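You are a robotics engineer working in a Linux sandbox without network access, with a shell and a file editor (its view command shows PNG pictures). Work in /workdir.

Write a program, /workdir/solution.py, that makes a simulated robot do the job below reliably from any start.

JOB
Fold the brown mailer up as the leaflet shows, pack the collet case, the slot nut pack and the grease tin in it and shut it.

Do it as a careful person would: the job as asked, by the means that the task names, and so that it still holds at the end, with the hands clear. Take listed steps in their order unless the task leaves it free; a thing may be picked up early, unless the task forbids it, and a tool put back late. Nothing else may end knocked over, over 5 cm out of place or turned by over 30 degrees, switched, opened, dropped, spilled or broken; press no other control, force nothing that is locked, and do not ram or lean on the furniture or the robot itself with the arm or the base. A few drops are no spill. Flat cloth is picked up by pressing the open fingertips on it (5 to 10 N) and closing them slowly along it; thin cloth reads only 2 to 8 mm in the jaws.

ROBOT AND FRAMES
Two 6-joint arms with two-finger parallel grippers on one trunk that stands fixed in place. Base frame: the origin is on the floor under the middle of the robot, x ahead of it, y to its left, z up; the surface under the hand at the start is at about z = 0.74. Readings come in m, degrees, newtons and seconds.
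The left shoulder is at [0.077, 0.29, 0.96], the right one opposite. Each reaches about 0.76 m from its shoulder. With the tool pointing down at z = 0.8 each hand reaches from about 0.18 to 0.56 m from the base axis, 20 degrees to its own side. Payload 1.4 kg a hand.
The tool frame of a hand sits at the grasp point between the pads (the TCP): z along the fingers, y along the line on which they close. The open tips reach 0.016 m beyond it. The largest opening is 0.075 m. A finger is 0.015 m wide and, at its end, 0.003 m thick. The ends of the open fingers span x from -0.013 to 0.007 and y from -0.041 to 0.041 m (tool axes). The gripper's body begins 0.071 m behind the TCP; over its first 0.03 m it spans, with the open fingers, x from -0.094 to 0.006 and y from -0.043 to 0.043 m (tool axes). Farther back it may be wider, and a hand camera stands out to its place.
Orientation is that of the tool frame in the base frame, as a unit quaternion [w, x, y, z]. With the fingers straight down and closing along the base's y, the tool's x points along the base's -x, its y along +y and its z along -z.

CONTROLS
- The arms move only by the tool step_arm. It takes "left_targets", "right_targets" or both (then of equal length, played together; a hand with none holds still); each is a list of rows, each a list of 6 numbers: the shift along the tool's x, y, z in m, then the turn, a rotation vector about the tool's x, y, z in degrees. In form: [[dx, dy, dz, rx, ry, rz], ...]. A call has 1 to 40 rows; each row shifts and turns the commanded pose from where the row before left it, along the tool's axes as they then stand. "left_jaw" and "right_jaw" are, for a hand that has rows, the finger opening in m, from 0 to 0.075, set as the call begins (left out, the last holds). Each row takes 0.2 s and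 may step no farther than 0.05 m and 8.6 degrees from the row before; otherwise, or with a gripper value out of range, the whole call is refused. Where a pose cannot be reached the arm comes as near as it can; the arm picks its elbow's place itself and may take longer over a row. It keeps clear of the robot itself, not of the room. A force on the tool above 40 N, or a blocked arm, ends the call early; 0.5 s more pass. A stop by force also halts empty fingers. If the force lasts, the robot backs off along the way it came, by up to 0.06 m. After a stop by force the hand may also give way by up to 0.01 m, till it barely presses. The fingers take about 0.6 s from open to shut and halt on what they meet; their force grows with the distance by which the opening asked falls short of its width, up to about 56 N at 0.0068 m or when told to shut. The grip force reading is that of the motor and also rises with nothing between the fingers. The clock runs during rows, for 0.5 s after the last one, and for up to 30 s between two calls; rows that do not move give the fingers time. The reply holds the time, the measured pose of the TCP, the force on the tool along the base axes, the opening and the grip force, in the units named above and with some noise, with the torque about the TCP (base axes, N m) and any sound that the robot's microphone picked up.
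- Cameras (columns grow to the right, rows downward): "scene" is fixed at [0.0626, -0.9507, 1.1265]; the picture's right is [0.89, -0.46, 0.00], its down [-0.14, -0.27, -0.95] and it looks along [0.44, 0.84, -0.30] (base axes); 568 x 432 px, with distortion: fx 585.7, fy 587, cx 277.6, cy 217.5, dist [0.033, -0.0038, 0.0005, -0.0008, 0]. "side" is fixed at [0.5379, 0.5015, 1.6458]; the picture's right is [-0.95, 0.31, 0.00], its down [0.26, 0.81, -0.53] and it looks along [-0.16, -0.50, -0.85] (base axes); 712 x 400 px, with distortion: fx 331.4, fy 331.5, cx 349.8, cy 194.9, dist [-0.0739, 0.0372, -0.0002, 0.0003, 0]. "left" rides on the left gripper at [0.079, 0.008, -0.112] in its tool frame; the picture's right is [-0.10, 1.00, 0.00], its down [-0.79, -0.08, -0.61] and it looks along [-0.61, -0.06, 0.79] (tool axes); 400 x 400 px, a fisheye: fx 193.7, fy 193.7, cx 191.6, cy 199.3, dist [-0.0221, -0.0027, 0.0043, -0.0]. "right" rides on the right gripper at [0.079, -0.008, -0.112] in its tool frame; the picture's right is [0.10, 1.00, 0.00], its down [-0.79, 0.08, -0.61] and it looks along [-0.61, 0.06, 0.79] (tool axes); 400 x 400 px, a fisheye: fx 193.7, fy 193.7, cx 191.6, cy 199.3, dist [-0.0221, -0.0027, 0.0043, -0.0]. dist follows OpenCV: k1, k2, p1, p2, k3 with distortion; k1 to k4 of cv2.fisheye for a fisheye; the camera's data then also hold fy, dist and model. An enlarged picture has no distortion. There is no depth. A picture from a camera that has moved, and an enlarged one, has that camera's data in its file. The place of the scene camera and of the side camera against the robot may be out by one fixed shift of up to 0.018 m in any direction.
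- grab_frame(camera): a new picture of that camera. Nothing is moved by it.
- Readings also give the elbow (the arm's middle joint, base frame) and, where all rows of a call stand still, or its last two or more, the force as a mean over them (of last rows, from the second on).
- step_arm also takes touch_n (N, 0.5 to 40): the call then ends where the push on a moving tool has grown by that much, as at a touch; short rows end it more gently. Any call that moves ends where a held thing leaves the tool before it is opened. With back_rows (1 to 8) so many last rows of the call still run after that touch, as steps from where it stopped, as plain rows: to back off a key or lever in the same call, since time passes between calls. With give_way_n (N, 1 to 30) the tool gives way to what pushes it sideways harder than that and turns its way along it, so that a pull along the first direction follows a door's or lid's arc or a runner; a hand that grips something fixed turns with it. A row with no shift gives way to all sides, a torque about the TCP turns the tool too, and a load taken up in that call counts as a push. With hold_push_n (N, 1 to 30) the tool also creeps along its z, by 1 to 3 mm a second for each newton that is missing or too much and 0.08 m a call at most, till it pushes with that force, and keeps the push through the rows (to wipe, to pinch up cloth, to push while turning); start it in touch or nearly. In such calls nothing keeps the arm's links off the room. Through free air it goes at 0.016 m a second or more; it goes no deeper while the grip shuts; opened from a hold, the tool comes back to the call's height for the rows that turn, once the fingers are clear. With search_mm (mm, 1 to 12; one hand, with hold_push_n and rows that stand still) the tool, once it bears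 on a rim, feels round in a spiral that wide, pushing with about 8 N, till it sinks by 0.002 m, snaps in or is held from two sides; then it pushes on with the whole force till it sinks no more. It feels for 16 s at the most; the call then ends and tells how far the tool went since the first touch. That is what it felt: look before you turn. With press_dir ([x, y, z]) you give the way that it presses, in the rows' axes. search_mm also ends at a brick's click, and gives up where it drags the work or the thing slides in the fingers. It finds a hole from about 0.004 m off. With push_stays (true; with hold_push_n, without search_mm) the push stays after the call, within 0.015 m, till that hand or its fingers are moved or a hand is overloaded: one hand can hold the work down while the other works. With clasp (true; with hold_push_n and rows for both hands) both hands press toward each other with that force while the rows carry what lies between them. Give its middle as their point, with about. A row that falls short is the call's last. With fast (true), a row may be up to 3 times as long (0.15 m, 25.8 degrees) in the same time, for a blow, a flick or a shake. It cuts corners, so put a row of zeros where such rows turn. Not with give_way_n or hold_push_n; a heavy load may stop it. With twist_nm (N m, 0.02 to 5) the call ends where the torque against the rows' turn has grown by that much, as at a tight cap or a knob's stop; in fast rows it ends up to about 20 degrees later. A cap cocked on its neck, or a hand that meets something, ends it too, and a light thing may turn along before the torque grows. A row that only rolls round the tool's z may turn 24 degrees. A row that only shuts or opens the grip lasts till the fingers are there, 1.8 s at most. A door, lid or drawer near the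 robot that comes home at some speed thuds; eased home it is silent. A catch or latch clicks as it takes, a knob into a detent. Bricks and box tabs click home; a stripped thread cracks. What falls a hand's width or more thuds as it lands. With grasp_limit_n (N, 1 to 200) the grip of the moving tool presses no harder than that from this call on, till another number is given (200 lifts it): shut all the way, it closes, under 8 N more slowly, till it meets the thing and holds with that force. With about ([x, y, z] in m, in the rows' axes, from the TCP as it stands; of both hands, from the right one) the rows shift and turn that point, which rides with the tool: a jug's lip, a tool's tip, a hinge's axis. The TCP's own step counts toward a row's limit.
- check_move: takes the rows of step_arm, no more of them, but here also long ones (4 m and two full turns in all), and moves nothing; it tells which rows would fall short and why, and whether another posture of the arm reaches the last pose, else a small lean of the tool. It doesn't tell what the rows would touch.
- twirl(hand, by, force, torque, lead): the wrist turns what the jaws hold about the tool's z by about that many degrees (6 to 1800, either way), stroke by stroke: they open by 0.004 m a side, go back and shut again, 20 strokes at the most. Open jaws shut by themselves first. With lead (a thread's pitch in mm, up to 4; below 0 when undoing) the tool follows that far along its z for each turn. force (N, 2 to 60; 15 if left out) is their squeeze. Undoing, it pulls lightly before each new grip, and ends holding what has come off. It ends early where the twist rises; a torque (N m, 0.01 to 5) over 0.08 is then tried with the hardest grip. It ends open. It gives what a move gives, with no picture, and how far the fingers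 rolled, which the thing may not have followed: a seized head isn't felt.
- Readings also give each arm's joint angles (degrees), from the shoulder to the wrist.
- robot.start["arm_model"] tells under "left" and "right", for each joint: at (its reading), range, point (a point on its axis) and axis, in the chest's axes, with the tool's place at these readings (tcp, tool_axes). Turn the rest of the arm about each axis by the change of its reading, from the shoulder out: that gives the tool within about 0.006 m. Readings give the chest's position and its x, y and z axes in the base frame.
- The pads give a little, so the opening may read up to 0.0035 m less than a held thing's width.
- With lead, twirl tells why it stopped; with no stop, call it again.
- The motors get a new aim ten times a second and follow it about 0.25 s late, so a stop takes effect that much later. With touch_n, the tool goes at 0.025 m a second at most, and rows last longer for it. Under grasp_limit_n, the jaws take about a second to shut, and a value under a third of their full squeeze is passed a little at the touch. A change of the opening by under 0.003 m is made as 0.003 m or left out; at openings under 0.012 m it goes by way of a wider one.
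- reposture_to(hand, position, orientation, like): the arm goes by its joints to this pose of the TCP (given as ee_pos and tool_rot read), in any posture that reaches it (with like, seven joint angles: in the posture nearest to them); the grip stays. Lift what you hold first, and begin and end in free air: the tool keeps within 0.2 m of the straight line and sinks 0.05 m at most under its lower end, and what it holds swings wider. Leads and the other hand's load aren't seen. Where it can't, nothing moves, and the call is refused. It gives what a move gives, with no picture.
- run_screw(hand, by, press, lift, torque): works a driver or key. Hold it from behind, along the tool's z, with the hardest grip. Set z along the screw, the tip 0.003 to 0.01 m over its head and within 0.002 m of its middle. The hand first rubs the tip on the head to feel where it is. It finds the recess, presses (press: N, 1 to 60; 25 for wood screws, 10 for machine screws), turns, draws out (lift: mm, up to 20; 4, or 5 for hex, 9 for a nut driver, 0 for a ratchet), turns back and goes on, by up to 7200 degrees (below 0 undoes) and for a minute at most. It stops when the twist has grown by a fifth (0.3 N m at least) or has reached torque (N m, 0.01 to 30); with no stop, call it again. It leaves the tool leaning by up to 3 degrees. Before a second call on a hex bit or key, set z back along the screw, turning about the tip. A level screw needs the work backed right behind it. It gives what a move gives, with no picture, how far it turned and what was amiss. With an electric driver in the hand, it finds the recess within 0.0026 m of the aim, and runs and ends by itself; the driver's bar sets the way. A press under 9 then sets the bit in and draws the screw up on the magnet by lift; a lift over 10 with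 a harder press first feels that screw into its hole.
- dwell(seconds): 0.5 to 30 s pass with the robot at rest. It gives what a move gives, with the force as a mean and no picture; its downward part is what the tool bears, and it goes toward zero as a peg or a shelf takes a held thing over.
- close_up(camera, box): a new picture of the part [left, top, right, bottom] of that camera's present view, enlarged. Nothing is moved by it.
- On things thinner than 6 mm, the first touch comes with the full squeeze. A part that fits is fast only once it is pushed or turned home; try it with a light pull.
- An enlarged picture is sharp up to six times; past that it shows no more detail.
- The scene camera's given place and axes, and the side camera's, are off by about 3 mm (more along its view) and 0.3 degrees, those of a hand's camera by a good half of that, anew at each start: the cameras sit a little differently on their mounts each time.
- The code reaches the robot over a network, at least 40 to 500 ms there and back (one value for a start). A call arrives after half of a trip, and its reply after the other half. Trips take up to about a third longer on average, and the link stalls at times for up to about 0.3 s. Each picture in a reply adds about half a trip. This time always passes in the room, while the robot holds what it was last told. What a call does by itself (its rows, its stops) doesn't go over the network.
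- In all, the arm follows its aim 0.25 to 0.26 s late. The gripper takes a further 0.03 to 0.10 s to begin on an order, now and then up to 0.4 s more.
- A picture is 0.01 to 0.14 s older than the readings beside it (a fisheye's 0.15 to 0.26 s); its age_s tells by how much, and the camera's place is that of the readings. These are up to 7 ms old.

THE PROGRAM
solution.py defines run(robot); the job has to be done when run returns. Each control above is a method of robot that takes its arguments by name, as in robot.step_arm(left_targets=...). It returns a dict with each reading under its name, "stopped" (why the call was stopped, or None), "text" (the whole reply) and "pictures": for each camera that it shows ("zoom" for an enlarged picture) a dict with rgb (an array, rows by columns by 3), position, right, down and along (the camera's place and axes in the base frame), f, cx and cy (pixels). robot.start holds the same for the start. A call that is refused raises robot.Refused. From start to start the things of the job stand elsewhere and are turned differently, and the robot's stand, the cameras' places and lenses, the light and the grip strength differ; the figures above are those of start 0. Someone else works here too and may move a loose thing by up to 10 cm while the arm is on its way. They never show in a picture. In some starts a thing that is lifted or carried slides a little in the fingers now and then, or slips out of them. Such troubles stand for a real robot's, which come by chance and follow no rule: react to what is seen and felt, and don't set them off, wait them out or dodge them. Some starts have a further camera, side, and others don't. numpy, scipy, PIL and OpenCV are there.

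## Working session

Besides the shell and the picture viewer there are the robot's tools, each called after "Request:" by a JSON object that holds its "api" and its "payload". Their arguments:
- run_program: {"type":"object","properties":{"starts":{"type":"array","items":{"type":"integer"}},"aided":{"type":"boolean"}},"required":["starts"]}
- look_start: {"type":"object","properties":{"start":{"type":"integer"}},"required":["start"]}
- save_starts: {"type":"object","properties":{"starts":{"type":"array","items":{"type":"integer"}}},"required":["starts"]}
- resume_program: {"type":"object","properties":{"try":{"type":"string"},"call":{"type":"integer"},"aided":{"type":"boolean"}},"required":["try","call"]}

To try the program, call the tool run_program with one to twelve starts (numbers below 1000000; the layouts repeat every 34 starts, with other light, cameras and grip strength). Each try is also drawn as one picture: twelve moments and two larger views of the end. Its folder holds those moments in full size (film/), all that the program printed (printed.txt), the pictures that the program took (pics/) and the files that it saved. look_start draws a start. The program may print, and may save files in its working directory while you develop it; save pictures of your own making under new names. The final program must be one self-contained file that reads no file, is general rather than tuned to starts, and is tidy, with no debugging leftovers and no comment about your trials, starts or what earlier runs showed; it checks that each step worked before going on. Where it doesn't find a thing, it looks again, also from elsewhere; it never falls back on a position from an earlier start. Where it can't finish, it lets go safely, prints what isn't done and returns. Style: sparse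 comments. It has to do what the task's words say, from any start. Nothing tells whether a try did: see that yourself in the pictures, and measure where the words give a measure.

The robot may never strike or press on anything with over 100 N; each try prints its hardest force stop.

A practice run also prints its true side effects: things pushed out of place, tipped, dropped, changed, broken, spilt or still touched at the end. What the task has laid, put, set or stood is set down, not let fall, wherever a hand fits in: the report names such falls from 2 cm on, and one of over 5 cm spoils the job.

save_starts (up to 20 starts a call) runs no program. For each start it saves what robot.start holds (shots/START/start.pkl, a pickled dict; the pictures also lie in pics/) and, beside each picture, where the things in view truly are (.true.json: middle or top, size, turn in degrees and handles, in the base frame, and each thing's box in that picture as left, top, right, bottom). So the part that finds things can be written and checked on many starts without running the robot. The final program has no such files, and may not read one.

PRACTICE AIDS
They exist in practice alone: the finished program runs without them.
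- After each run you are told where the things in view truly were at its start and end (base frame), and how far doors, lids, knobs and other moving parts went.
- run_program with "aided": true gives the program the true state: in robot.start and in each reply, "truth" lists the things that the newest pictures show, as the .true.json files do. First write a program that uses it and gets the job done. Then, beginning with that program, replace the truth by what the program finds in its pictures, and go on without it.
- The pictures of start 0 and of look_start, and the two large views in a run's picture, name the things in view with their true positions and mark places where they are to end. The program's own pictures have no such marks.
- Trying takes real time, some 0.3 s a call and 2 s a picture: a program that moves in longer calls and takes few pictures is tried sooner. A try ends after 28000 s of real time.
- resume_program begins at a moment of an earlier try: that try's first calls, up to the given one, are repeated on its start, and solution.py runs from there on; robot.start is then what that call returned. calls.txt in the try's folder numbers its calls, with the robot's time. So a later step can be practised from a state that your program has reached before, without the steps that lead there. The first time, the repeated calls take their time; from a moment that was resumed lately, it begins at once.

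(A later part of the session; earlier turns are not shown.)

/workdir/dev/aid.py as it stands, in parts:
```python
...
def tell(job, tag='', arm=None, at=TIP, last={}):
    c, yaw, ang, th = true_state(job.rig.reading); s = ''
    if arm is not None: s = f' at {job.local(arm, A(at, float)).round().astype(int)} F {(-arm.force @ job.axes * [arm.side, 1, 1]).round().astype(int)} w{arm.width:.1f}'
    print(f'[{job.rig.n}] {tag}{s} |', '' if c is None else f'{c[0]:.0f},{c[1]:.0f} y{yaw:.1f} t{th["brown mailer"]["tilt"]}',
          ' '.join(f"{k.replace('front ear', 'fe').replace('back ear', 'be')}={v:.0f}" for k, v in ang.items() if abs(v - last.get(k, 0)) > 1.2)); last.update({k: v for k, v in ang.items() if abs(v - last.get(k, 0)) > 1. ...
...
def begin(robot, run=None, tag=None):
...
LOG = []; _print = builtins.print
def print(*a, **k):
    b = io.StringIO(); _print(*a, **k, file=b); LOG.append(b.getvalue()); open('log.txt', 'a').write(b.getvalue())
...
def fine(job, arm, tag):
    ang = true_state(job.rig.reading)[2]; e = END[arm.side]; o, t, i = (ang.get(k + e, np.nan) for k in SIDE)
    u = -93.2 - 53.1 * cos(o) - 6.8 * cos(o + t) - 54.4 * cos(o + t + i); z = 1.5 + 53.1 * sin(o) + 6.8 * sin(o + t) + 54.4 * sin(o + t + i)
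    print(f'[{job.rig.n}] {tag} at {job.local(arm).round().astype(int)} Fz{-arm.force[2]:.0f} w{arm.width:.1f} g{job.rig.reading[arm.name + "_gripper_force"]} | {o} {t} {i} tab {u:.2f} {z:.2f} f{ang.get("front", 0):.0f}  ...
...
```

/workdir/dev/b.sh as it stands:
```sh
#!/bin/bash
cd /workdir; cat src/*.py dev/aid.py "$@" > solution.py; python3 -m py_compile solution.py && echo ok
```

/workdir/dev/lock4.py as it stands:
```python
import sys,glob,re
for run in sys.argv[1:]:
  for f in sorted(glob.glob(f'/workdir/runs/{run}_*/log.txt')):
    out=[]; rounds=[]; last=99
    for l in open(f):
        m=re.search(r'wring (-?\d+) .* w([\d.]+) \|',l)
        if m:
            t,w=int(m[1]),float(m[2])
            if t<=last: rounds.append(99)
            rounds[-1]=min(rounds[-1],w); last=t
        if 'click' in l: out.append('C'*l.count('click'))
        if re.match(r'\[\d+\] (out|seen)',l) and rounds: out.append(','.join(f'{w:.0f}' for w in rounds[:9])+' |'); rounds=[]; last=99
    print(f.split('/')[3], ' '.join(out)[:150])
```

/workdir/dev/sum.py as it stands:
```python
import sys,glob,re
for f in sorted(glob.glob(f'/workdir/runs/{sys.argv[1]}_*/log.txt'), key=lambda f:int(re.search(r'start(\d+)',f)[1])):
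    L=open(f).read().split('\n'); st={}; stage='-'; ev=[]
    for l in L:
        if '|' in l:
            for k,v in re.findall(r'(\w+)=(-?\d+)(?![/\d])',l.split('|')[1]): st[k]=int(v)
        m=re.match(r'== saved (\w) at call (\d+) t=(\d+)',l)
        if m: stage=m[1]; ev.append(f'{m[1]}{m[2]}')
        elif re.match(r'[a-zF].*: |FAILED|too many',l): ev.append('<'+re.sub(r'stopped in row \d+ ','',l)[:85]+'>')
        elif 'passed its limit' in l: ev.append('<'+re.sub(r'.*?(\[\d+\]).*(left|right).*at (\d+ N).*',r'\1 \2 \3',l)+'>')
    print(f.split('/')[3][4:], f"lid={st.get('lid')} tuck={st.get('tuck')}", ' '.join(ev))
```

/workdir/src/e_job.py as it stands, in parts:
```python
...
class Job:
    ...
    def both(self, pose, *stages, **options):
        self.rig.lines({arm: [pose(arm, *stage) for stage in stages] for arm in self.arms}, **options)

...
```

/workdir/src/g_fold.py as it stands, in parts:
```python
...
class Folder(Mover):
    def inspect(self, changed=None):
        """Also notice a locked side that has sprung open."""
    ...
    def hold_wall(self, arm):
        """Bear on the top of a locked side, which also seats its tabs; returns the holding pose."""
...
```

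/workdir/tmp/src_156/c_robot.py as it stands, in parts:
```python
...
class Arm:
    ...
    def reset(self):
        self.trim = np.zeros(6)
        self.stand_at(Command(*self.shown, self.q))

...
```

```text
truly, parts that move: brown mailer tuck flap turns from 90 (shut) to 0 (open) degrees: -0 at the start, -0 to 121.6 on the way, 88.4 at the end; brown mailer lid turns from 90 (shut) to 0 (open) degrees: -0 at the start, -1.6 to 91.1 on the way, 91.1 at the end; brown mailer left lid wing turns from 90 (shut) to 0 (open) degrees: 0 at the start, -5.5 to 91 on the way, 88.8 at the end; brown mailer right lid wing turns from 90 (shut) to 0 (open) degrees: 0 at the start, 0 to 89.6 on the way, 88.8 at the end; brown mailer right back ear turns from 90 (shut) to 0 (open) degrees: 0 at the start, -1.2 to 131.7 on the way, 89.5 at the end; brown mailer back wall turns from 90 (shut) to 0 (open) degrees: -0 at the start, -0 to 91.5 on the way, 91.4 at the end; brown mailer left back ear turns from 90 (shut) to 0 (open) degrees: 0 at the start, -4.3 to 129.7 on the way, 89.5 at the end; brown mailer right inner wall turns from 90 (shut) to 0 (open) degrees: 0 at the start, 0 to 116.4 on the way, 93.7 at the end
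[923] off | 402,28 y-90.0 t0 
[927] seen [396.7  32.9 -89.7] err [-5.3  4.9  0.6] lid=91/84 topR=86/79 innerR=94/100
== saved z at call 927 t=1114

start 358: the program ran to its end; ended at 1066 s after 919 calls; force stops 0; side effects: none; picture: runs/158_start358/film.png
truly, at the start (base frame, m): brown mailer middle [0.427, 0.1, 0.741], turned -114.0 degrees; collet case middle [0.368, -0.299, 0.75], turned 88.0 degrees; brown mailer inside top [0.431, 0.098, 0.743], turned -114.0 degrees; slot nut pack middle [0.328, -0.196, 0.751], turned -115.0 degrees; grease tin middle [0.41, 0.361, 0.749], turned 11.0 degrees; brown mailer front wall middle [0.354, 0.132, 0.741], turned to 0.0 degrees (shut 90.0, open 0.0); brown mailer right inner wall middle [0.354, -0.064, 0.741], turned to 0.0 degrees (shut 90.0, open 0.0); brown mailer right front ear middle [0.309, 0.028, 0.741], turned to -0.0 degrees (shut 90.0, open 0.0); brown mailer right wall top middle [0.366, -0.037, 0.741], turned to 0.0 degrees (shut 90.0, open 0.0); brown mailer right outer wall middle [0.378, -0.01, 0.741], turned to -0.0 degrees (shut 90.0, open 0.0); brown mailer left front ear middle [0.401, 0.235, 0.741], turned to -0.0 degrees (shut 90.0, open 0.0); brown mailer right back ear middle [0.453, -0.036, 0.741], turned to 0.0 degrees (shut 90.0, open 0.0); brown mailer left outer wall middle [0.476, 0.209, 0.741], turned to -0.0 degrees (shut 90.0, open 0.0); brown mailer back wall middle [0.501, 0.067, 0.741], turned to -0.0 degrees (shut 90.0, open 0.0); brown mailer left wall top middle [0.488, 0.236, 0.741], turned to 0.0 degrees (shut 90.0, open 0.0); brown mailer right lid wing middle [0.532, -0.058, 0.741], turned to 0.0 degrees (shut 90.0, open 0.0)
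truly, at the end (base frame, m): brown mailer middle [0.409, 0.036, 0.741], turned -89.0 degrees; collet case middle [0.406, -0.019, 0.753], turned 4.0 degrees; brown mailer inside top [0.413, 0.036, 0.743], turned -89.0 degrees; grease tin middle [0.399, 0.039, 0.752], turned 11.0 degrees; brown mailer left wall top middle [0.408, 0.126, 0.795], turned to 83.1 degrees (shut 90.0, open 0.0); brown mailer left front ear middle [0.377, 0.126, 0.767], turned to 89.5 degrees (shut 90.0, open 0.0); brown mailer left outer wall middle [0.408, 0.13, 0.768], turned to 89.5 degrees (shut 90.0, open 0.0); brown mailer left inner wall middle [0.408, 0.122, 0.769], turned to 96.1 degrees (shut 90.0, open 0.0); brown mailer left lid wing middle [0.408, 0.118, 0.773], turned to 88.8 degrees (shut 90.0, open 0.0); leaflet middle [0.588, -0.371, 0.873], turned -80.0 degrees; brown mailer left back ear middle [0.438, 0.126, 0.766], turned to 89.5 degrees (shut 90.0, open 0.0); brown mailer right wall top middle [0.409, -0.054, 0.795], turned to 90.0 degrees (shut 90.0, open 0.0); brown mailer right front ear middle [0.378, -0.054, 0.767], turned to 89.5 degrees (shut 90.0, open 0.0); brown mailer right outer wall middle [0.409, -0.058, 0.768], turned to 89.5 degrees (shut 90.0, open 0.0); brown mailer right inner wall middle [0.409, -0.05, 0.768], turned to 89.2 degrees (shut 90.0, open 0.0); brown mailer right lid wing middle [0.409, -0.046, 0.773], turned to 88.8 degrees (shut 90.0, open 0.0)
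truly, parts that move: brown mailer front wall turns from 90 (shut) to 0 (open) degrees: 0 at the start, 0 to 139.1 on the way, 89 at the end; brown mailer right inner wall turns from 90 (shut) to 0 (open) degrees: 0 at the start, 0 to 109.7 on the way, 89.2 at the end; brown mailer right front ear turns from 90 (shut) to 0 (open) degrees: -0 at the start, -9.2 to 141.2 on the way, 89.5 at the end; brown mailer right wall top turns from 90 (shut) to 0 (open) degrees: 0 at the start, 0 to 91.6 on the way, 90 at the end; brown mailer right outer wall turns from 90 (shut) to 0 (open) degrees: -0 at the start, -0 to 90.5 on the way, 89.5 at the end; brown mailer left front ear turns from 90 (shut) to 0 (open) degrees: -0 at the start, -5.2 to 151.4 on the way, 89.5 at the end; brown mailer right back ear turns from 90 (shut) to 0 (open) degrees: 0 at the start, -1.1 to 133.7 on the way, 89.5 at the end; brown mailer left outer wall turns from 90 (shut) to 0 (open) degrees: -0 at the start, -2.1 to 90.5 on the way, 89.5 at the end
[907] off | 409,36 y-89.4 t0 
[911] seen [398.6  33.9 -89.9] err [-10.4  -2.1  -0.4] lid=91/84 topL=83/80 innerL=96/99 topR=90/78 innerR=89/100
== saved z at call 911 t=1059
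```

```bash
cd /workdir; python3 dev/sum.py 158 | cut -c1-420; python3 dev/lock4.py 158 | cut -c1-200
```

```text
start358 lid=91 tuck=88 s64 <picking up the slot nut pack: the slot nut pack is not in the hand> a173 f220 b287 e454 w696 p817 z911
start359 lid=91 tuck=88 s64 a86 f139 b198 e278 w502 p621 z711
start360 lid=91 tuck=88 s64 a130 f181 b244 e324 w566 p739 z831
start361 lid=91 tuck=88 s67 a91 f138 <raising the back wall: the finger slips off the edge> <raising the back wall: the finger slips off the edge> b261 e343 w557 p678 z774
start363 lid=91 tuck=88 s67 <bringing the mailer into place: a finger slips off the edge> a243 f290 b349 e431 w715 p845 z927
start364 lid=91 tuck=88 s64 <bringing the mailer into place: a finger slips off the edge> a234 f285 b346 e428 w640 p767 z863
start366 lid=91 tuck=88 s67 a157 <raising the front wall: the finger slips off the edge> f240 b301 e383 w623 p740 z830
start367 lid=91 tuck=88 s55 a139 f190 b257 e341 w605 p726 z818
start369 lid=91 tuck=88 s64 a170 <[203] right 40 N> <raising the front wall: (right hand): the force on the tool passed its limit at 40 N > f221 b284 e364 w576 p699 z793
start370 lid=91 tuck=88 s64 a155 f208 b271 e351 w563 p696 z792
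start372 lid=91 tuck=88 s67 a89 f142 b201 e297 w505 p632 z729
start373 lid=91 tuck=88 s61 <picking up the slot nut pack: (right hand): the held thing left the tool; the command> a191 f242 b307 e426 w616 p741 <shutting the lid: a pose is out of reach> z879
158_start358 CC 8,8 | CC 10 |
158_start359 CC 8,9 | CC 12,8 |
158_start360 CC 9,9 | CC 18,8 |
158_start361 CC 8,9 | CC 9 |
158_start363 CC 9,8,8,9,9 | CC 9 |
158_start364 CC 8,9 | CC 10 |
158_start366 CC 9,9 | CC 10 |
158_start367 CC 8,8,8,9,9 | CC 9 |
158_start369 CC 9,9 | CC 10,9 |
158_start370 CC 9 | CC 19,9 |
158_start372 CC 9,9 | CC 10 |
158_start373 CC 9 | CC 12 |
```

View /workdir/runs/158_start358/film.png

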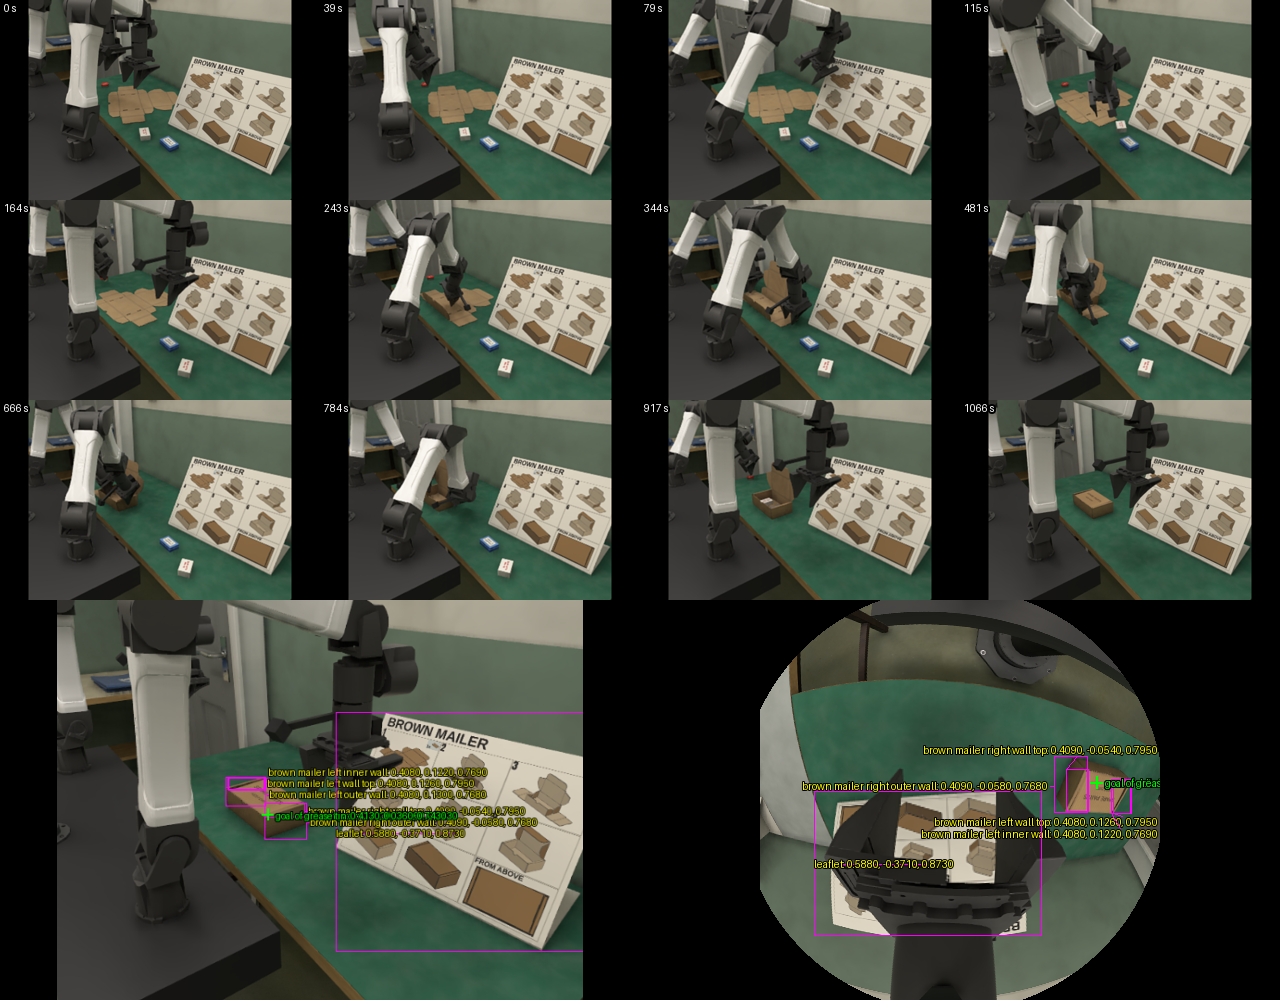

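```bash
cd /workdir; for s in 358 364; do grep "{'coll" runs/158_start$s/log.txt | tail -1 | cut -c1-200; done; echo; awk '/== saved p/{f=1} f' runs/158_start373/log.txt | cut -c1-220; echo; awk '/== saved a/{f=1} /== saved f/{f=0} f' runs/158_start369/log.txt | cut -c1-200
```

```text
[817] {'coll': ([54, -2, 13], 0), 'slot': ([-56, -2, 14], 0), 'grea': ([-3, -8, 12], 0)} | 403,35 y-89.7 t0 
[767] {'coll': ([54, -2, 13], 0), 'slot': ([-57, -6, 14], 0), 'grea': ([-4, -4, 12], 0)} | 391,24 y-88.8 t0 

== saved p at call 741 t=876
[759] pinched at [-108   52  126] F [0 0 0] w2.0 | 389,16 y-86.0 t0 wingR=4
[759] pinched at [-107   56  130] F [ 0  0 -1] w2.0 | 389,16 y-86.0 t0 
  [760] text: left hand would fall short: row 22 (row 22: the arm would meet the other arm; short by 0.002 m and 3.0 degrees; another posture of the arm reaches the last pose)
shutting the lid: a pose is out of reach
[783] seen [389.6  25.1 -88.5] err [ 3.6 10.1  1.2] tuck=0/-3 topL=84/79 innerL=95/100 topR=93/81 innerR=87/99
[801] pinched at [-100   33  126] F [ 0 -1  0] w2.0 | 386,15 y-89.7 t0 wingL=43 wingR=50
[801] pinched at [-98  31 128] F [-1  0  0] w2.0 | 386,15 y-89.7 t0 
[803] over at [-82  22 125] F [2 1 0] w2.0 | 387,16 y-89.1 t0 lid=4 wingL=89 wingR=91
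[805] tipped at [-82 -12  95] F [-1  1 -2] w2.0 | 388,15 y-89.1 t0 lid=39 topR=93
[822] off at [-37 -37 160] F [-1 -2 -1] w0.0 | 388,16 y-88.8 t0 back=91 tuck=4 wingL=86 wingR=85
[834] shim at [-86 -38  56] F [ 3  2 -7] w0.0 | 388,16 y-88.8 t0 
[848] unshim at [-41 -56  90] F [ 0  2 -3] w0.0 | 388,16 y-88.8 t0 lid=53 tuck=82 wingL=88 wingR=88
[854] 52 86 at [-41 -54  88] F [ 0  3 -2] w0.0 | 389,16 y-88.8 t0 tuck=84
[856] 53 102 at [-40 -46  83] F [ 1  5 -2] w0.0 | 389,16 y-88.8 t0 tuck=102
[858] 54 118 at [-40 -33  82] F [0 6 0] w0.0 | 389,16 y-88.8 t0 lid=54 tuck=125
[860] 62 116 at [-40 -31  76] F [0 3 0] w0.0 | 389,16 y-88.8 t0 lid=58 tuck=130
[862] 68 110 at [-40 -35  68] F [ 0  3 -1] w0.0 | 389,16 y-88.8 t0 lid=62 tuck=127
[864] 72 105 at [-39 -37  61] F [0 2 0] w0.0 | 389,16 y-88.8 t0 lid=66 tuck=124
[866] off at [27  4 74] F [ 1 -4 -4] w0.0 | 389,16 y-88.8 t0 tuck=103
[868] (80, 8) at [26  0 55] F [-1 -2 -4] w0.0 | 389,16 y-88.8 t0 lid=87 tuck=93
[870] (90, 12) at [25  1 50] F [  1   0 -13] w0.0 | 389,16 y-88.8 t0 lid=91 tuck=88 wingL=89 wingR=89
[872] (90, 20) at [23 -1 48] F [  0   0 -20] w0.0 | 389,16 y-88.8 t0 
[875] off | 389,16 y-88.8 t0 
[879] seen [392.3  26.  -87.7] err [ 3.3 10.   1.1] lid=91/82 topL=84/78 innerL=95/100 topR=93/80 innerR=87/99
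== saved z at call 879 t=1030

== saved a at call 170 t=180
[176] hold -30 15 14 at [-31  11   0] F [  0   0 -16] w0.0 | 388,25 y-91.4 t0 
[184] prised 23 r47/50 at [-133  -75   19] F [4 1 0] w74.9 | 388,25 y-91.5 t0 feL=23
[186] prised 40 r48/50 at [-126  -75   31] F [ 4  2 -2] w74.9 | 388,25 y-91.5 t0 feL=39
[188] let go | 388,25 y-91.5 t0 feL=15
[196] shut at [-109  -79   15] F [ 2 -1  0] w2.3 | 388,25 y-91.5 t0 feL=37
[198] over at [-116  -41   11] F [ 4  4 -5] w2.3 | 391,26 y-92.4 t0 front=139 feL=-5 feR=-9 beR=1
[201] back at [-117  -51   16] F [ 1 -3  4] w2.3 | 391,26 y-92.4 t0 front=86 feL=-2 feR=-1
  [203] stopped: stopped in row 1 (right hand): the force on the tool passed its limit at 40 N (the readings are from after the
raising the front wall: stopped in row 1 (right hand): the force on the tool passed its limit at 40 N (the readings are from after the stop); the commanded pose is now the measured one
[221] seen [388.9  36.6 -90.5] err [-2.1 10.6  1.9] 
```

```bash
cd /workdir; sed -n 150,285p src/d_vision.py; python3 dev/strip.py; awk '{ if (length($0) > 140) c++ } END { print c, "lines >140" }' solution.py; awk '{ if (length($0) > 120) c++ } END { print c, "lines >120" }' solution.py; python3 -m pyflakes solution.py 2>&1 | head
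```

```text
def fit_mailer(views, guess, spread, before):
    """The mailer's state that best explains the views, and the share of it that they contradict."""
    def draw(state):
        points = rims(state)
        return [view.pixels(points) for view in views]

    def score(state):
        return agreement(views, state) - 8 * (((state - guess) / np.maximum(spread, 1)) ** 2).sum()

    steps = np.where(spread >= 4, spread, 0)
    state = climb(score, guess, steps * (np.arange(len(guess)) < 3), 2)[0]
    # A crease that was worked may have stayed as it was, or lie anywhere short of its aim.
    guess = guess.copy()
    for k in 3 + np.flatnonzero((np.maximum(guess, before) > 25)[3:] & (steps >= 8)[3:]):
        angles, scores = (*np.linspace(guess[k], 0, 5), before[k]), []
        for angle in angles:
            guess[k] = state[k] = angle
            scores.append(score(state) - 100 * bool(scores))
        guess[k] = state[k] = angles[np.argmax(scores)]
    state = fit_edges(views, draw, climb(score, state, steps, 3)[0], guess, spread)[0]
    return state, misfit(views, draw(state))


def fit_camera(view, points):
    """Shift and turn that bring a view into line with the flat mailer, and their information matrix."""
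    def draw(nudge):
        return [view.pixels(points, nudge)]

    nudge = climb(lambda x: view.overlap(view.mailer, panels(draw(x)[0])), np.zeros(6), (0, 0, 12, 3, 3, 3), 3)[0]
    nudge, information, count = fit_edges([view], draw, nudge, np.zeros(6), (25, 25, 25, 6, 6, 6), (14, 10, 6, 4, 3, 2, 2))
    return nudge, information, count > 50 and misfit([view], draw(nudge)) < .04


def calibrate(views, state):
    """Find each arm's offsets, and the flat mailer's place, from views of it; returns the views that agree."""
    points, sights, arms = rims(state), [], list(dict.fromkeys(view.arm for view in views))
    for view in views:
        nudge, information, good = fit_camera(view, points)
        if good:
            scatter = np.linalg.inv(information) + np.diag([.5] * 3 + [.08] * 3) ** 2
            sights.append((view, view.eye + nudge[:3], rot(nudge[3:]) @ view.axes, np.linalg.inv(np.linalg.cholesky(scatter))))
    spread = np.r_[[60, 60, 15], np.tile([1.5] * 5 + [3, 4, 4, 8] + [1] * 3 + [2] * 3 + [.25] * 3, len(arms))]
    middle = A([*state[:2], 0])

    def errors(x):
        fixes, turn, out = dict(zip(arms, x[3:].reshape(-1, 18))), Rz(x[2]), []
        for view, eye, axes, weight in sights:
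            p, R = view.pose(fixes[view.arm])
            error = weight @ np.r_[turn.T @ (p - middle - (*x[:2], 0)) + middle - eye, rotvec(turn.T @ R @ axes.T)]
            out.append(error / (1 + error @ error / 30) ** .25)
        return np.concatenate([*out, x / spread])

    fit = least_squares(errors, np.r_[np.zeros(3), np.concatenate([arm.fix for arm in arms])], x_scale=spread, max_nfev=20)
    for arm, fix in zip(arms, fit.x[3:].reshape(-1, 18)):
        arm.fix = fix
    for view in views:
        view.eye, view.axes = view.pose(view.arm.fix)
    state[:3] += fit.x[:3]
    return [sight[0] for sight, error in zip(sights, fit.fun[:6 * len(sights)].reshape(-1, 6)) if error @ error < 40]


CELL = 5
GRID = np.stack(np.meshgrid(np.arange(0, 950., CELL), np.arange(-950, 750., CELL), [0.], indexing='ij'), -1)[:, :, 0]


def cells(points):
    return np.rint((points - GRID[0, 0])[..., :2] / CELL).astype('i4')


def plan_view(views, images, height=0):
    """The sum of one image of each view, as seen from above at that height."""
    return sum(view.sample(image, view.pixels(GRID + UP * height)) for view, image in zip(views, images))


def find_flat_mailer(views):
    seen = np.pad(plan_view(views, [view.card * 1. - view.mat for view in views]), 55).astype('f4')
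    best = -np.inf, None
    for yaw in range(0, 360, 6):
        state = np.r_[0, 0, yaw, np.zeros(len(CREASES))]
        shape = np.zeros((111, 111), 'f4')
        for outline in np.split(rims(state)[0], CUTS):
            cv2.fillPoly(shape, [(outline[:, 1::-1] / CELL + 55.5).astype('i4')], 1)
        shape -= .5 * (cv2.dilate(shape, np.ones((9, 9))) - shape)
        match = cv2.matchTemplate(seen, shape, cv2.TM_CCORR)
        if match.max() > best[0]:
            state[:2] = GRID.reshape(-1, 3)[match.argmax(), :2]
            best = match.max(), state
    return best[1]


class Bench:
    """The table's edges, the wall behind it, and the leaflet that leans back on its stand."""
    SHEET = A([(150 * up, y, 260 * up) for up in np.linspace(0, 1, 30) for y in np.linspace(-420, 0, 42)])
    FACING = A([-.866, 0, .5])

    def __init__(self, views):
        mat = plan_view(views, [view.mat for view in views]) > .3 + .1 * len(views)
        x, y, _ = GRID[cv2.morphologyEx(mat.astype('u1'), cv2.MORPH_OPEN, np.ones((5, 5))) > 0].T
        if len(x) < 2000:
            raise Trouble('the table is not in sight')
        self.near, self.wall = np.percentile(x, (.3, 99.7))
        self.right, self.left = np.percentile(y, (.1, 99.8))
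        paper = [view.colours['white'] + .4 * view.card - view.green for view in views]

        def score(place):
            sheet, normal, total = self.SHEET @ Rz(place[2]).T + (*place[:2], 0), Rz(place[2]) @ self.FACING, 0
            for view, image in zip(views, paper):
                rays = sheet - view.eye
                total += view.sample(image, view.pixels(sheet)) @ (abs(rays @ normal) / (np.linalg.norm(rays, axis=1) + 30) ** 3)
            return total

        first = max(((self.wall - depth, y, 0) for depth in (280, 220) for y in range(-450, 100, 60)), key=score)
        place = climb(score, first, (24, 24, 8))[0]
        self.corner, self.axes = A([*place[:2], 0]), Rz(place[2])

    def off_leaflet(self, points):
        points = (points - self.corner) @ self.axes
        outside = A([points @ self.FACING, abs(points[..., 1] + 210) - 210, points[..., 2] - 265])
        return np.linalg.norm(np.maximum(outside, 0), axis=0) + np.minimum(outside.max(0), 0)

    def room(self, points):
        """Distance of each point from the leaflet, the wall, and the door frame past the table's left end."""
        depth, short = self.wall - points[..., 0], self.left + 45 - points[..., 1]
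        door = np.hypot(np.maximum(depth - 120, 0), np.maximum(short, 0))
        return np.minimum.reduce([self.off_leaflet(points), depth, door])

    def on_table(self, points, margin=0):
        x, y = points[..., 0], points[..., 1]
        return (x > self.near + margin) & (x < self.wall - margin) & (y < self.left - margin) & (y > self.right + margin)


class Thing:
    """One of the things to pack: its looks, where it lies, and its berth in the mailer."""

    def __init__(self, name, colour, size, berth, tilt):
final 1948 lines
18 lines >140
89 lines >120
python3.13: No module named pyflakes
```

```bash
cd /workdir; for d in runs/154_* runs/156_* runs/158_*; do echo -n "$(basename $d) "; grep "wall held" $d/log.txt | cut -c1-130 | tr '\n' ' '; echo; done
```

```text
154_start239 [503] wall held at [-84  -2  55] F [  1  -1 -14] w0.0 | 381,84 y-88.8 t0  
154_start244 [429] wall held at [-87  -1  56] F [  0   0 -15] w0.0 | 384,21 y-88.5 t0  
154_start246 [604] wall held at [-85   2  55] F [  1   0 -15] w0.0 | 371,135 y-89.4 t0  
154_start251 [558] wall held at [-87   1  56] F [  1   0 -16] w0.0 | 387,19 y-90.6 t0 topR=84 innerR=96 
154_start263 [444] wall held at [-84  -5  54] F [  2   0 -14] w0.0 | 372,68 y-91.2 t0 topR=80 
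154_start266 [561] wall held at [-86   0  55] F [  0   2 -15] w0.0 | 367,31 y-88.2 t0  
154_start269 [463] wall held at [-85   0  55] F [ -1   0 -15] w0.0 | 397,24 y-91.8 t0 lid=-0 
154_start273 [564] wall held at [-86   1  55] F [  0   0 -14] w0.0 | 382,80 y-91.2 t0  
154_start274 [502] wall held at [-86  -5  54] F [  0   0 -15] w0.0 | 383,90 y-87.5 t0  
154_start276 [511] wall held at [-85  -1  54] F [  0   1 -15] w0.0 | 388,102 y-88.8 t0 topR=80 innerR=99 [919] wall held at [-84   0  54] F [  2   0 -15] w0.0 | 387,119 y-86.9 t0  [1295] wall held at [-85  -1  53] F [  0   0 -15] w0.0 | 373,119 y-91.5 t0  [1669] wall held at [-84  -1  52] F [  3   2 -15] w0.0 | 370,121 y-91.2 t0  [2041] wall held at [-85  -1  53] F [  2   1 -15] w0.0 | 367,123 y-90.6 t0  [2413] wall held at [-85   0  53] F [  1   1 -16] w0.0 | 363,125 y-90.6 t0  [2788] wall held at [-85  -1  53] F [  1   0 -15] w0.0 | 356,127 y-90.5 t0  
154_start279 [535] wall held at [-87   1  55] F [  1   0 -15] w0.0 | 391,94 y-89.4 t0  
154_start294 [559] wall held at [-88   0  55] F [  0   1 -16] w0.0 | 375,97 y-91.5 t0 topR=79 
156_start272 [471] wall held at [-85   1  55] F [  1   1 -16] w0.0 | 373,36 y-87.5 t0  
156_start275 [527] wall held at [-83   3  55] F [  0   2 -15] w0.0 | 389,27 y-86.9 t0  
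156_start281 [447] wall held at [-84   3  55] F [  0   1 -15] w0.0 | 398,29 y-86.9 t0  
156_start282 [539] wall held at [-86   1  56] F [  2   1 -15] w0.0 | 397,25 y-90.6 t0 lid=0 
156_start283 [619] wall held at [-87   1  55] F [  0   0 -14] w0.0 | 388,38 y-89.5 t0  
156_start284 [466] wall held at [-87  -1  56] F [  1   1 -15] w0.0 | 392,24 y-88.2 t0 innerR=98 
156_start286 [533] wall held at [-85   0  56] F [  0   0 -15] w0.0 | 387,22 y-90.6 t0 topR=83 innerR=97 
156_start287 [520] wall held at [-85   0  53] F [  0  -1 -15] w0.0 | 398,31 y-86.3 t0  
156_start288 [506] wall held at [-88  -1  55] F [  0   1 -15] w0.0 | 389,17 y-90.6 t0  
156_start289 [417] wall held at [-84   1  55] F [ -1   0 -16] w0.0 | 385,35 y-86.3 t0  
156_start290 [585] wall held at [-87  -3  54] F [ -1  -1 -15] w0.0 | 388,134 y-90.0 t0  
156_start310 [707] wall held at [-86   0  54] F [  1   0 -15] w0.0 | 388,100 y-90.6 t0 topR=81 innerR=99 
158_start358 [576] wall held at [-87  -2  54] F [  1   0 -15] w0.0 | 381,137 y-86.3 t0  
158_start359 [394] wall held at [-84   1  55] F [  0   2 -15] w0.0 | 392,30 y-87.5 t0  
158_start360 [438] wall held at [-84   1  54] F [  1  -1 -14] w0.0 | 385,31 y-85.1 t0  
158_start361 [461] wall held at [-85   3  56] F [  0   2 -14] w0.0 | 391,25 y-92.5 t0 innerR=98 
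158_start363 [607] wall held at [-87   0  56] F [  1   1 -14] w0.0 | 384,29 y-90.5 t0  
158_start364 [542] wall held at [-84  -1  55] F [  2   1 -15] w0.0 | 391,23 y-88.8 t0 topR=81 innerR=98 
158_start366 [503] wall held at [-85   1  55] F [  0   1 -14] w0.0 | 387,25 y-88.2 t0  
158_start367 [517] wall held at [-87  -1  56] F [  2   1 -15] w0.0 | 393,25 y-88.8 t0 lid=0 
158_start369 [478] wall held at [-86  -1  56] F [ -1   1 -16] w0.0 | 389,20 y-90.0 t0 topR=82 innerR=97 
158_start370 [455] wall held at [-85   0  55] F [  0   1 -15] w0.0 | 394,29 y-90.0 t0  
158_start372 [415] wall held at [-86  -1  54] F [  0   0 -14] w0.0 | 387,43 y-86.9 t0  
158_start373 [530] wall held at [-83   4  56] F [  0   0 -15] w0.0 | 386,17 y-86.9 t0  
```

```bash
cd /workdir; for s in 359 361 364 360 363 367; do echo "-- $s"; awk '/wall held/{f=1} f' runs/158_start$s/log.txt | grep -v seen | grep -E "topR|wall held" | cut -c1-170; done; echo; awk '/wall held/{f=1} /== saved w/{f=0} f' runs/158_start361/log.txt | cut -c1-190
```

```text
-- 359
[394] wall held at [-84   1  55] F [  0   2 -15] w0.0 | 392,30 y-87.5 t0 
[420] scooped | 392,30 y-87.6 t1 outerL=14 topR=88 innerR=92
[462] wring 11 at [-90   0  20] F [  7   2 -17] w12.4 | 392,29 y-87.5 t0 feL=90 beL=90 topL=69 innerL=111 topR=90 innerR=91
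-- 361
[461] wall held at [-85   3  56] F [  0   2 -14] w0.0 | 391,25 y-92.5 t0 innerR=98
[469] prised 26 r51/54 at [-196   -1   22] F [ 7  0 -1] w52.5 | 391,25 y-92.5 t0 outerL=4 topL=9 innerL=9 topR=84 innerR=96
[473] let go | 391,25 y-92.5 t0 topL=11 innerL=5 topR=85 innerR=95
[485] scooped | 391,25 y-92.6 t0 outerL=18 topR=90 innerR=91
[523] wring 2 at [-89  -1  19] F [  1   1 -15] w8.7 | 391,25 y-92.5 t0 outerL=90 topL=69 innerL=111 topR=91 innerR=89
[547] out | 391,25 y-92.4 t0 front=89 back=89 topL=82 innerL=97 topR=93 innerR=86
-- 364
[542] wall held at [-84  -1  55] F [  2   1 -15] w0.0 | 391,23 y-88.8 t0 topR=81 innerR=98
[550] prised 26 r51/54 at [-196   -3   23] F [ 7 -1  0] w52.2 | 391,23 y-88.8 t0 outerL=4 topL=10 innerL=9 topR=84
[566] under at [-191   -4    6] F [ 2 -1  1] w31.6 | 391,23 y-88.8 t0 topR=86 innerR=95
[568] scooped | 391,23 y-88.8 t0 outerL=18 topR=87 innerR=93
[590] (90, 86, 42, 0, 38, 60, 3.5, 34, 1.5) at [-56  -5  37] F [ 0  1 -3] w60.0 | 391,23 y-88.8 t0 outerL=85 topL=84 innerL=42 topR=89 innerR=92
[608] wring 7 at [-90  -2  18] F [  6   3 -18] w10.4 | 391,23 y-88.8 t0 topL=74 innerL=107 topR=91 innerR=90
[630] out | 391,24 y-88.8 t0 front=89 back=89 topL=83 innerL=96 topR=93 innerR=87
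-- 360
[438] wall held at [-84   1  54] F [  1  -1 -14] w0.0 | 385,31 y-85.1 t0 
[462] scooped | 386,31 y-85.5 t1 outerL=14 topR=85 innerR=95
[514] wring -8 at [-90  -1  19] F [-6 -5 -8] w11.2 | 385,30 y-85.2 t0 feL=90 beL=90 topL=71 innerL=107 topR=87
[558] carried | 397,35 y-87.2 t0 topR=86
-- 363
[607] wall held at [-87   0  56] F [  1   1 -14] w0.0 | 384,29 y-90.5 t0 
[615] prised 26 r52/54 at [-197   -4   23] F [ 7  1 -1] w52.6 | 384,29 y-90.5 t0 outerL=4 topL=9 innerL=9 topR=79
[631] scooped | 385,29 y-90.5 t0 outerL=17 topR=85 innerR=95
[669] wring 2 at [-90  -4  17] F [  1   0 -13] w8.7 | 385,29 y-90.6 t0 feL=90 beL=90 outerL=90 topL=78 innerL=103 topR=86 innerR=93
-- 367
[517] wall held at [-87  -1  56] F [  2   1 -15] w0.0 | 393,25 y-88.8 t0 lid=0
[527] prised 56 r48/54 at [-177   -3   39] F [4 1 1] w52.1 | 393,25 y-89.1 t0 outerL=8 topL=30 innerL=17 topR=79
[579] wring 2 at [-91  -3  19] F [  2   4 -17] w8.6 | 393,26 y-88.8 t0 front=86 feL=90 beL=90 outerL=90 topL=70 innerL=110 topR=81 innerR=98

[461] wall held at [-85   3  56] F [  0   2 -14] w0.0 | 391,25 y-92.5 t0 innerR=98
[469] prised 26 r51/54 at [-196   -1   22] F [ 7  0 -1] w52.5 | 391,25 y-92.5 t0 outerL=4 topL=9 innerL=9 topR=84 innerR=96
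[471] prised 56 r48/54 at [-177   -2   39] F [4 0 0] w51.9 | 391,25 y-92.5 t0 outerL=7 topL=30 innerL=18
[473] let go | 391,25 y-92.5 t0 topL=11 innerL=5 topR=85 innerR=95
[483] under at [-190   -3    5] F [ 1 -1  0] w32.1 | 391,25 y-92.6 t0 outerL=0
[485] scooped | 391,25 y-92.6 t0 outerL=18 topR=90 innerR=91
[497] (90, 20, 10, 20, 36, 22, 1.5, 31, 0) at [-75  -1  90] F [ 1  1 -1] w21.8 | 391,25 y-92.5 t0 feL=90 outerL=90 topL=23 innerL=11
[499] (90, 38, 17, 12, 38, 50, 3, 20, 0) at [-65  -3  76] F [ 0 -1 -3] w49.8 | 391,25 y-92.5 t0 beL=90 topL=44 innerL=17
[501] (90, 66, 17, 8, 38, 60, 4.5, 17, 1.4) at [-61  -6  62] F [ 1  1 -3] w59.9 | 391,25 y-92.5 t0 topL=70
[503] (90, 82, 22, 4, 38, 60, 6, 18, 1.8) at [-66  -7  50] F [ 0  0 -5] w59.9 | 391,25 y-92.6 t0 feL=89 beL=89 outerL=83 topL=90 innerL=20
[505] (90, 80, 20, 4, 38, 60, 3, 18, 1.8) at [-66  -6  52] F [ 0  1 -1] w59.9 | 391,25 y-92.6 t0 innerL=17
[507] (90, 86, 42, 0, 38, 60, 3.5, 34, 1.5) at [-55  -4  36] F [ 0  0 -3] w60.1 | 391,25 y-92.6 t0 outerL=85 topL=83 innerL=43
[509] (90, 88, 58, 0, 36, 56, 3, 42, 1) at [-63  -4  19] F [ 0  1 -1] w56.1 | 391,25 y-92.5 t0 outerL=88 topL=98 innerL=49
[517] wring -16 at [-85  -1  18] F [  0  -1 -10] w19.9 | 391,25 y-92.5 t0 innerL=62
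[519] wring -8 at [-84  -2  19] F [  2   2 -16] w19.3 | 391,25 y-92.5 t0 
[521] wring -3 at [-84  -1  20] F [  2   3 -18] w19.0 | 391,25 y-92.5 t0 
[523] wring 2 at [-89  -1  19] F [  1   1 -15] w8.7 | 391,25 y-92.5 t0 outerL=90 topL=69 innerL=111 topR=91 innerR=89
[525] wring 7 at [-89  -1  19] F [  6   4 -19] w9.7 | 391,25 y-92.5 t0 feL=90 beL=90 topL=73 innerL=107
[527] wring 11 at [-89  -1  19] F [  9   4 -18] w11.3 | 391,25 y-92.8 t0 topL=78 innerL=102
  [535] text: heard: click, click
[547] out | 391,25 y-92.4 t0 front=89 back=89 topL=82 innerL=97 topR=93 innerR=86
[557] seen [386.1  31.8 -91.1] err [-4.9  6.8  1.3] topR=93/81 innerR=86/99
```

```bash
cd /workdir; cat dev/x1.py; grep "== saved" runs/158_start367/log.txt runs/158_start361/log.txt; cat > dev/x5.py <<'E'
def run(robot):
    job = begin(robot, '158_start367', 'w'); rig = job.rig
    for a in job.arms: a.reset(); a.adrift = True
    job.inspect()
    try:
        for arm in job.arms:
            job.hold_wall(arm); fine(job, arm, 'held')
        for F in (15, 22):
            for k in range(2):
                job.both(job.shim, (0, 0, F, 3), (0, 0, F, -3), (0, 0, F, 0), speed=25)
                for arm in job.arms: fine(job, arm, f'v {F}')
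            for k in range(2):
                job.both(job.shim, (3, 0, F, 0), (-3, 0, F, 0), (0, 0, F, 0), speed=25)
                for arm in job.arms: fine(job, arm, f'u {F}')
        job.both(job.shim, (0, 0, 0, 0), (0, 8, 0, 0), (15, 35, 0, 0), speed=40)
        for arm in job.arms: fine(job, arm, 'off')
        tell(job)
    except Trouble as e: print(e)
    _print(''.join(LOG))
E
dev/b.sh dev/x5.py
```

```text
def run(robot):
    show = lambda r: _print(r.get('stopped'), r['left_wrist_force'], r['right_wrist_force'], r['left_width'], r['left_gripper_force'], r['right_ee_pos'])
    show(robot.start)
    im = robot.grab_frame(camera='scene')['pictures']['scene']['rgb']; cv2.imwrite('a.png', im[..., ::-1])
    im = robot.grab_frame(camera='right')['pictures']['right']['rgb']; cv2.imwrite('b.png', im[..., ::-1])
    for jaw in (.008, .014, .02, .03):
        show(robot.step_arm(left_targets=[[0] * 6] * 3, left_jaw=jaw))
runs/158_start367/log.txt:== saved s at call 55 t=64
runs/158_start367/log.txt:== saved a at call 139 t=141
runs/158_start367/log.txt:== saved f at call 190 t=215
runs/158_start367/log.txt:== saved b at call 257 t=302
runs/158_start367/log.txt:== saved e at call 341 t=451
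runs/158_start367/log.txt:== saved w at call 605 t=684
runs/158_start367/log.txt:== saved p at call 726 t=796
runs/158_start367/log.txt:== saved z at call 818 t=907
runs/158_start361/log.txt:== saved s at call 67 t=92
runs/158_start361/log.txt:== saved a at call 91 t=125
runs/158_start361/log.txt:== saved f at call 138 t=208
runs/158_start361/log.txt:== saved b at call 261 t=383
runs/158_start361/log.txt:== saved e at call 343 t=554
runs/158_start361/log.txt:== saved w at call 557 t=804
runs/158_start361/log.txt:== saved p at call 678 t=953
runs/158_start361/log.txt:== saved z at call 774 t=1090
ok
```

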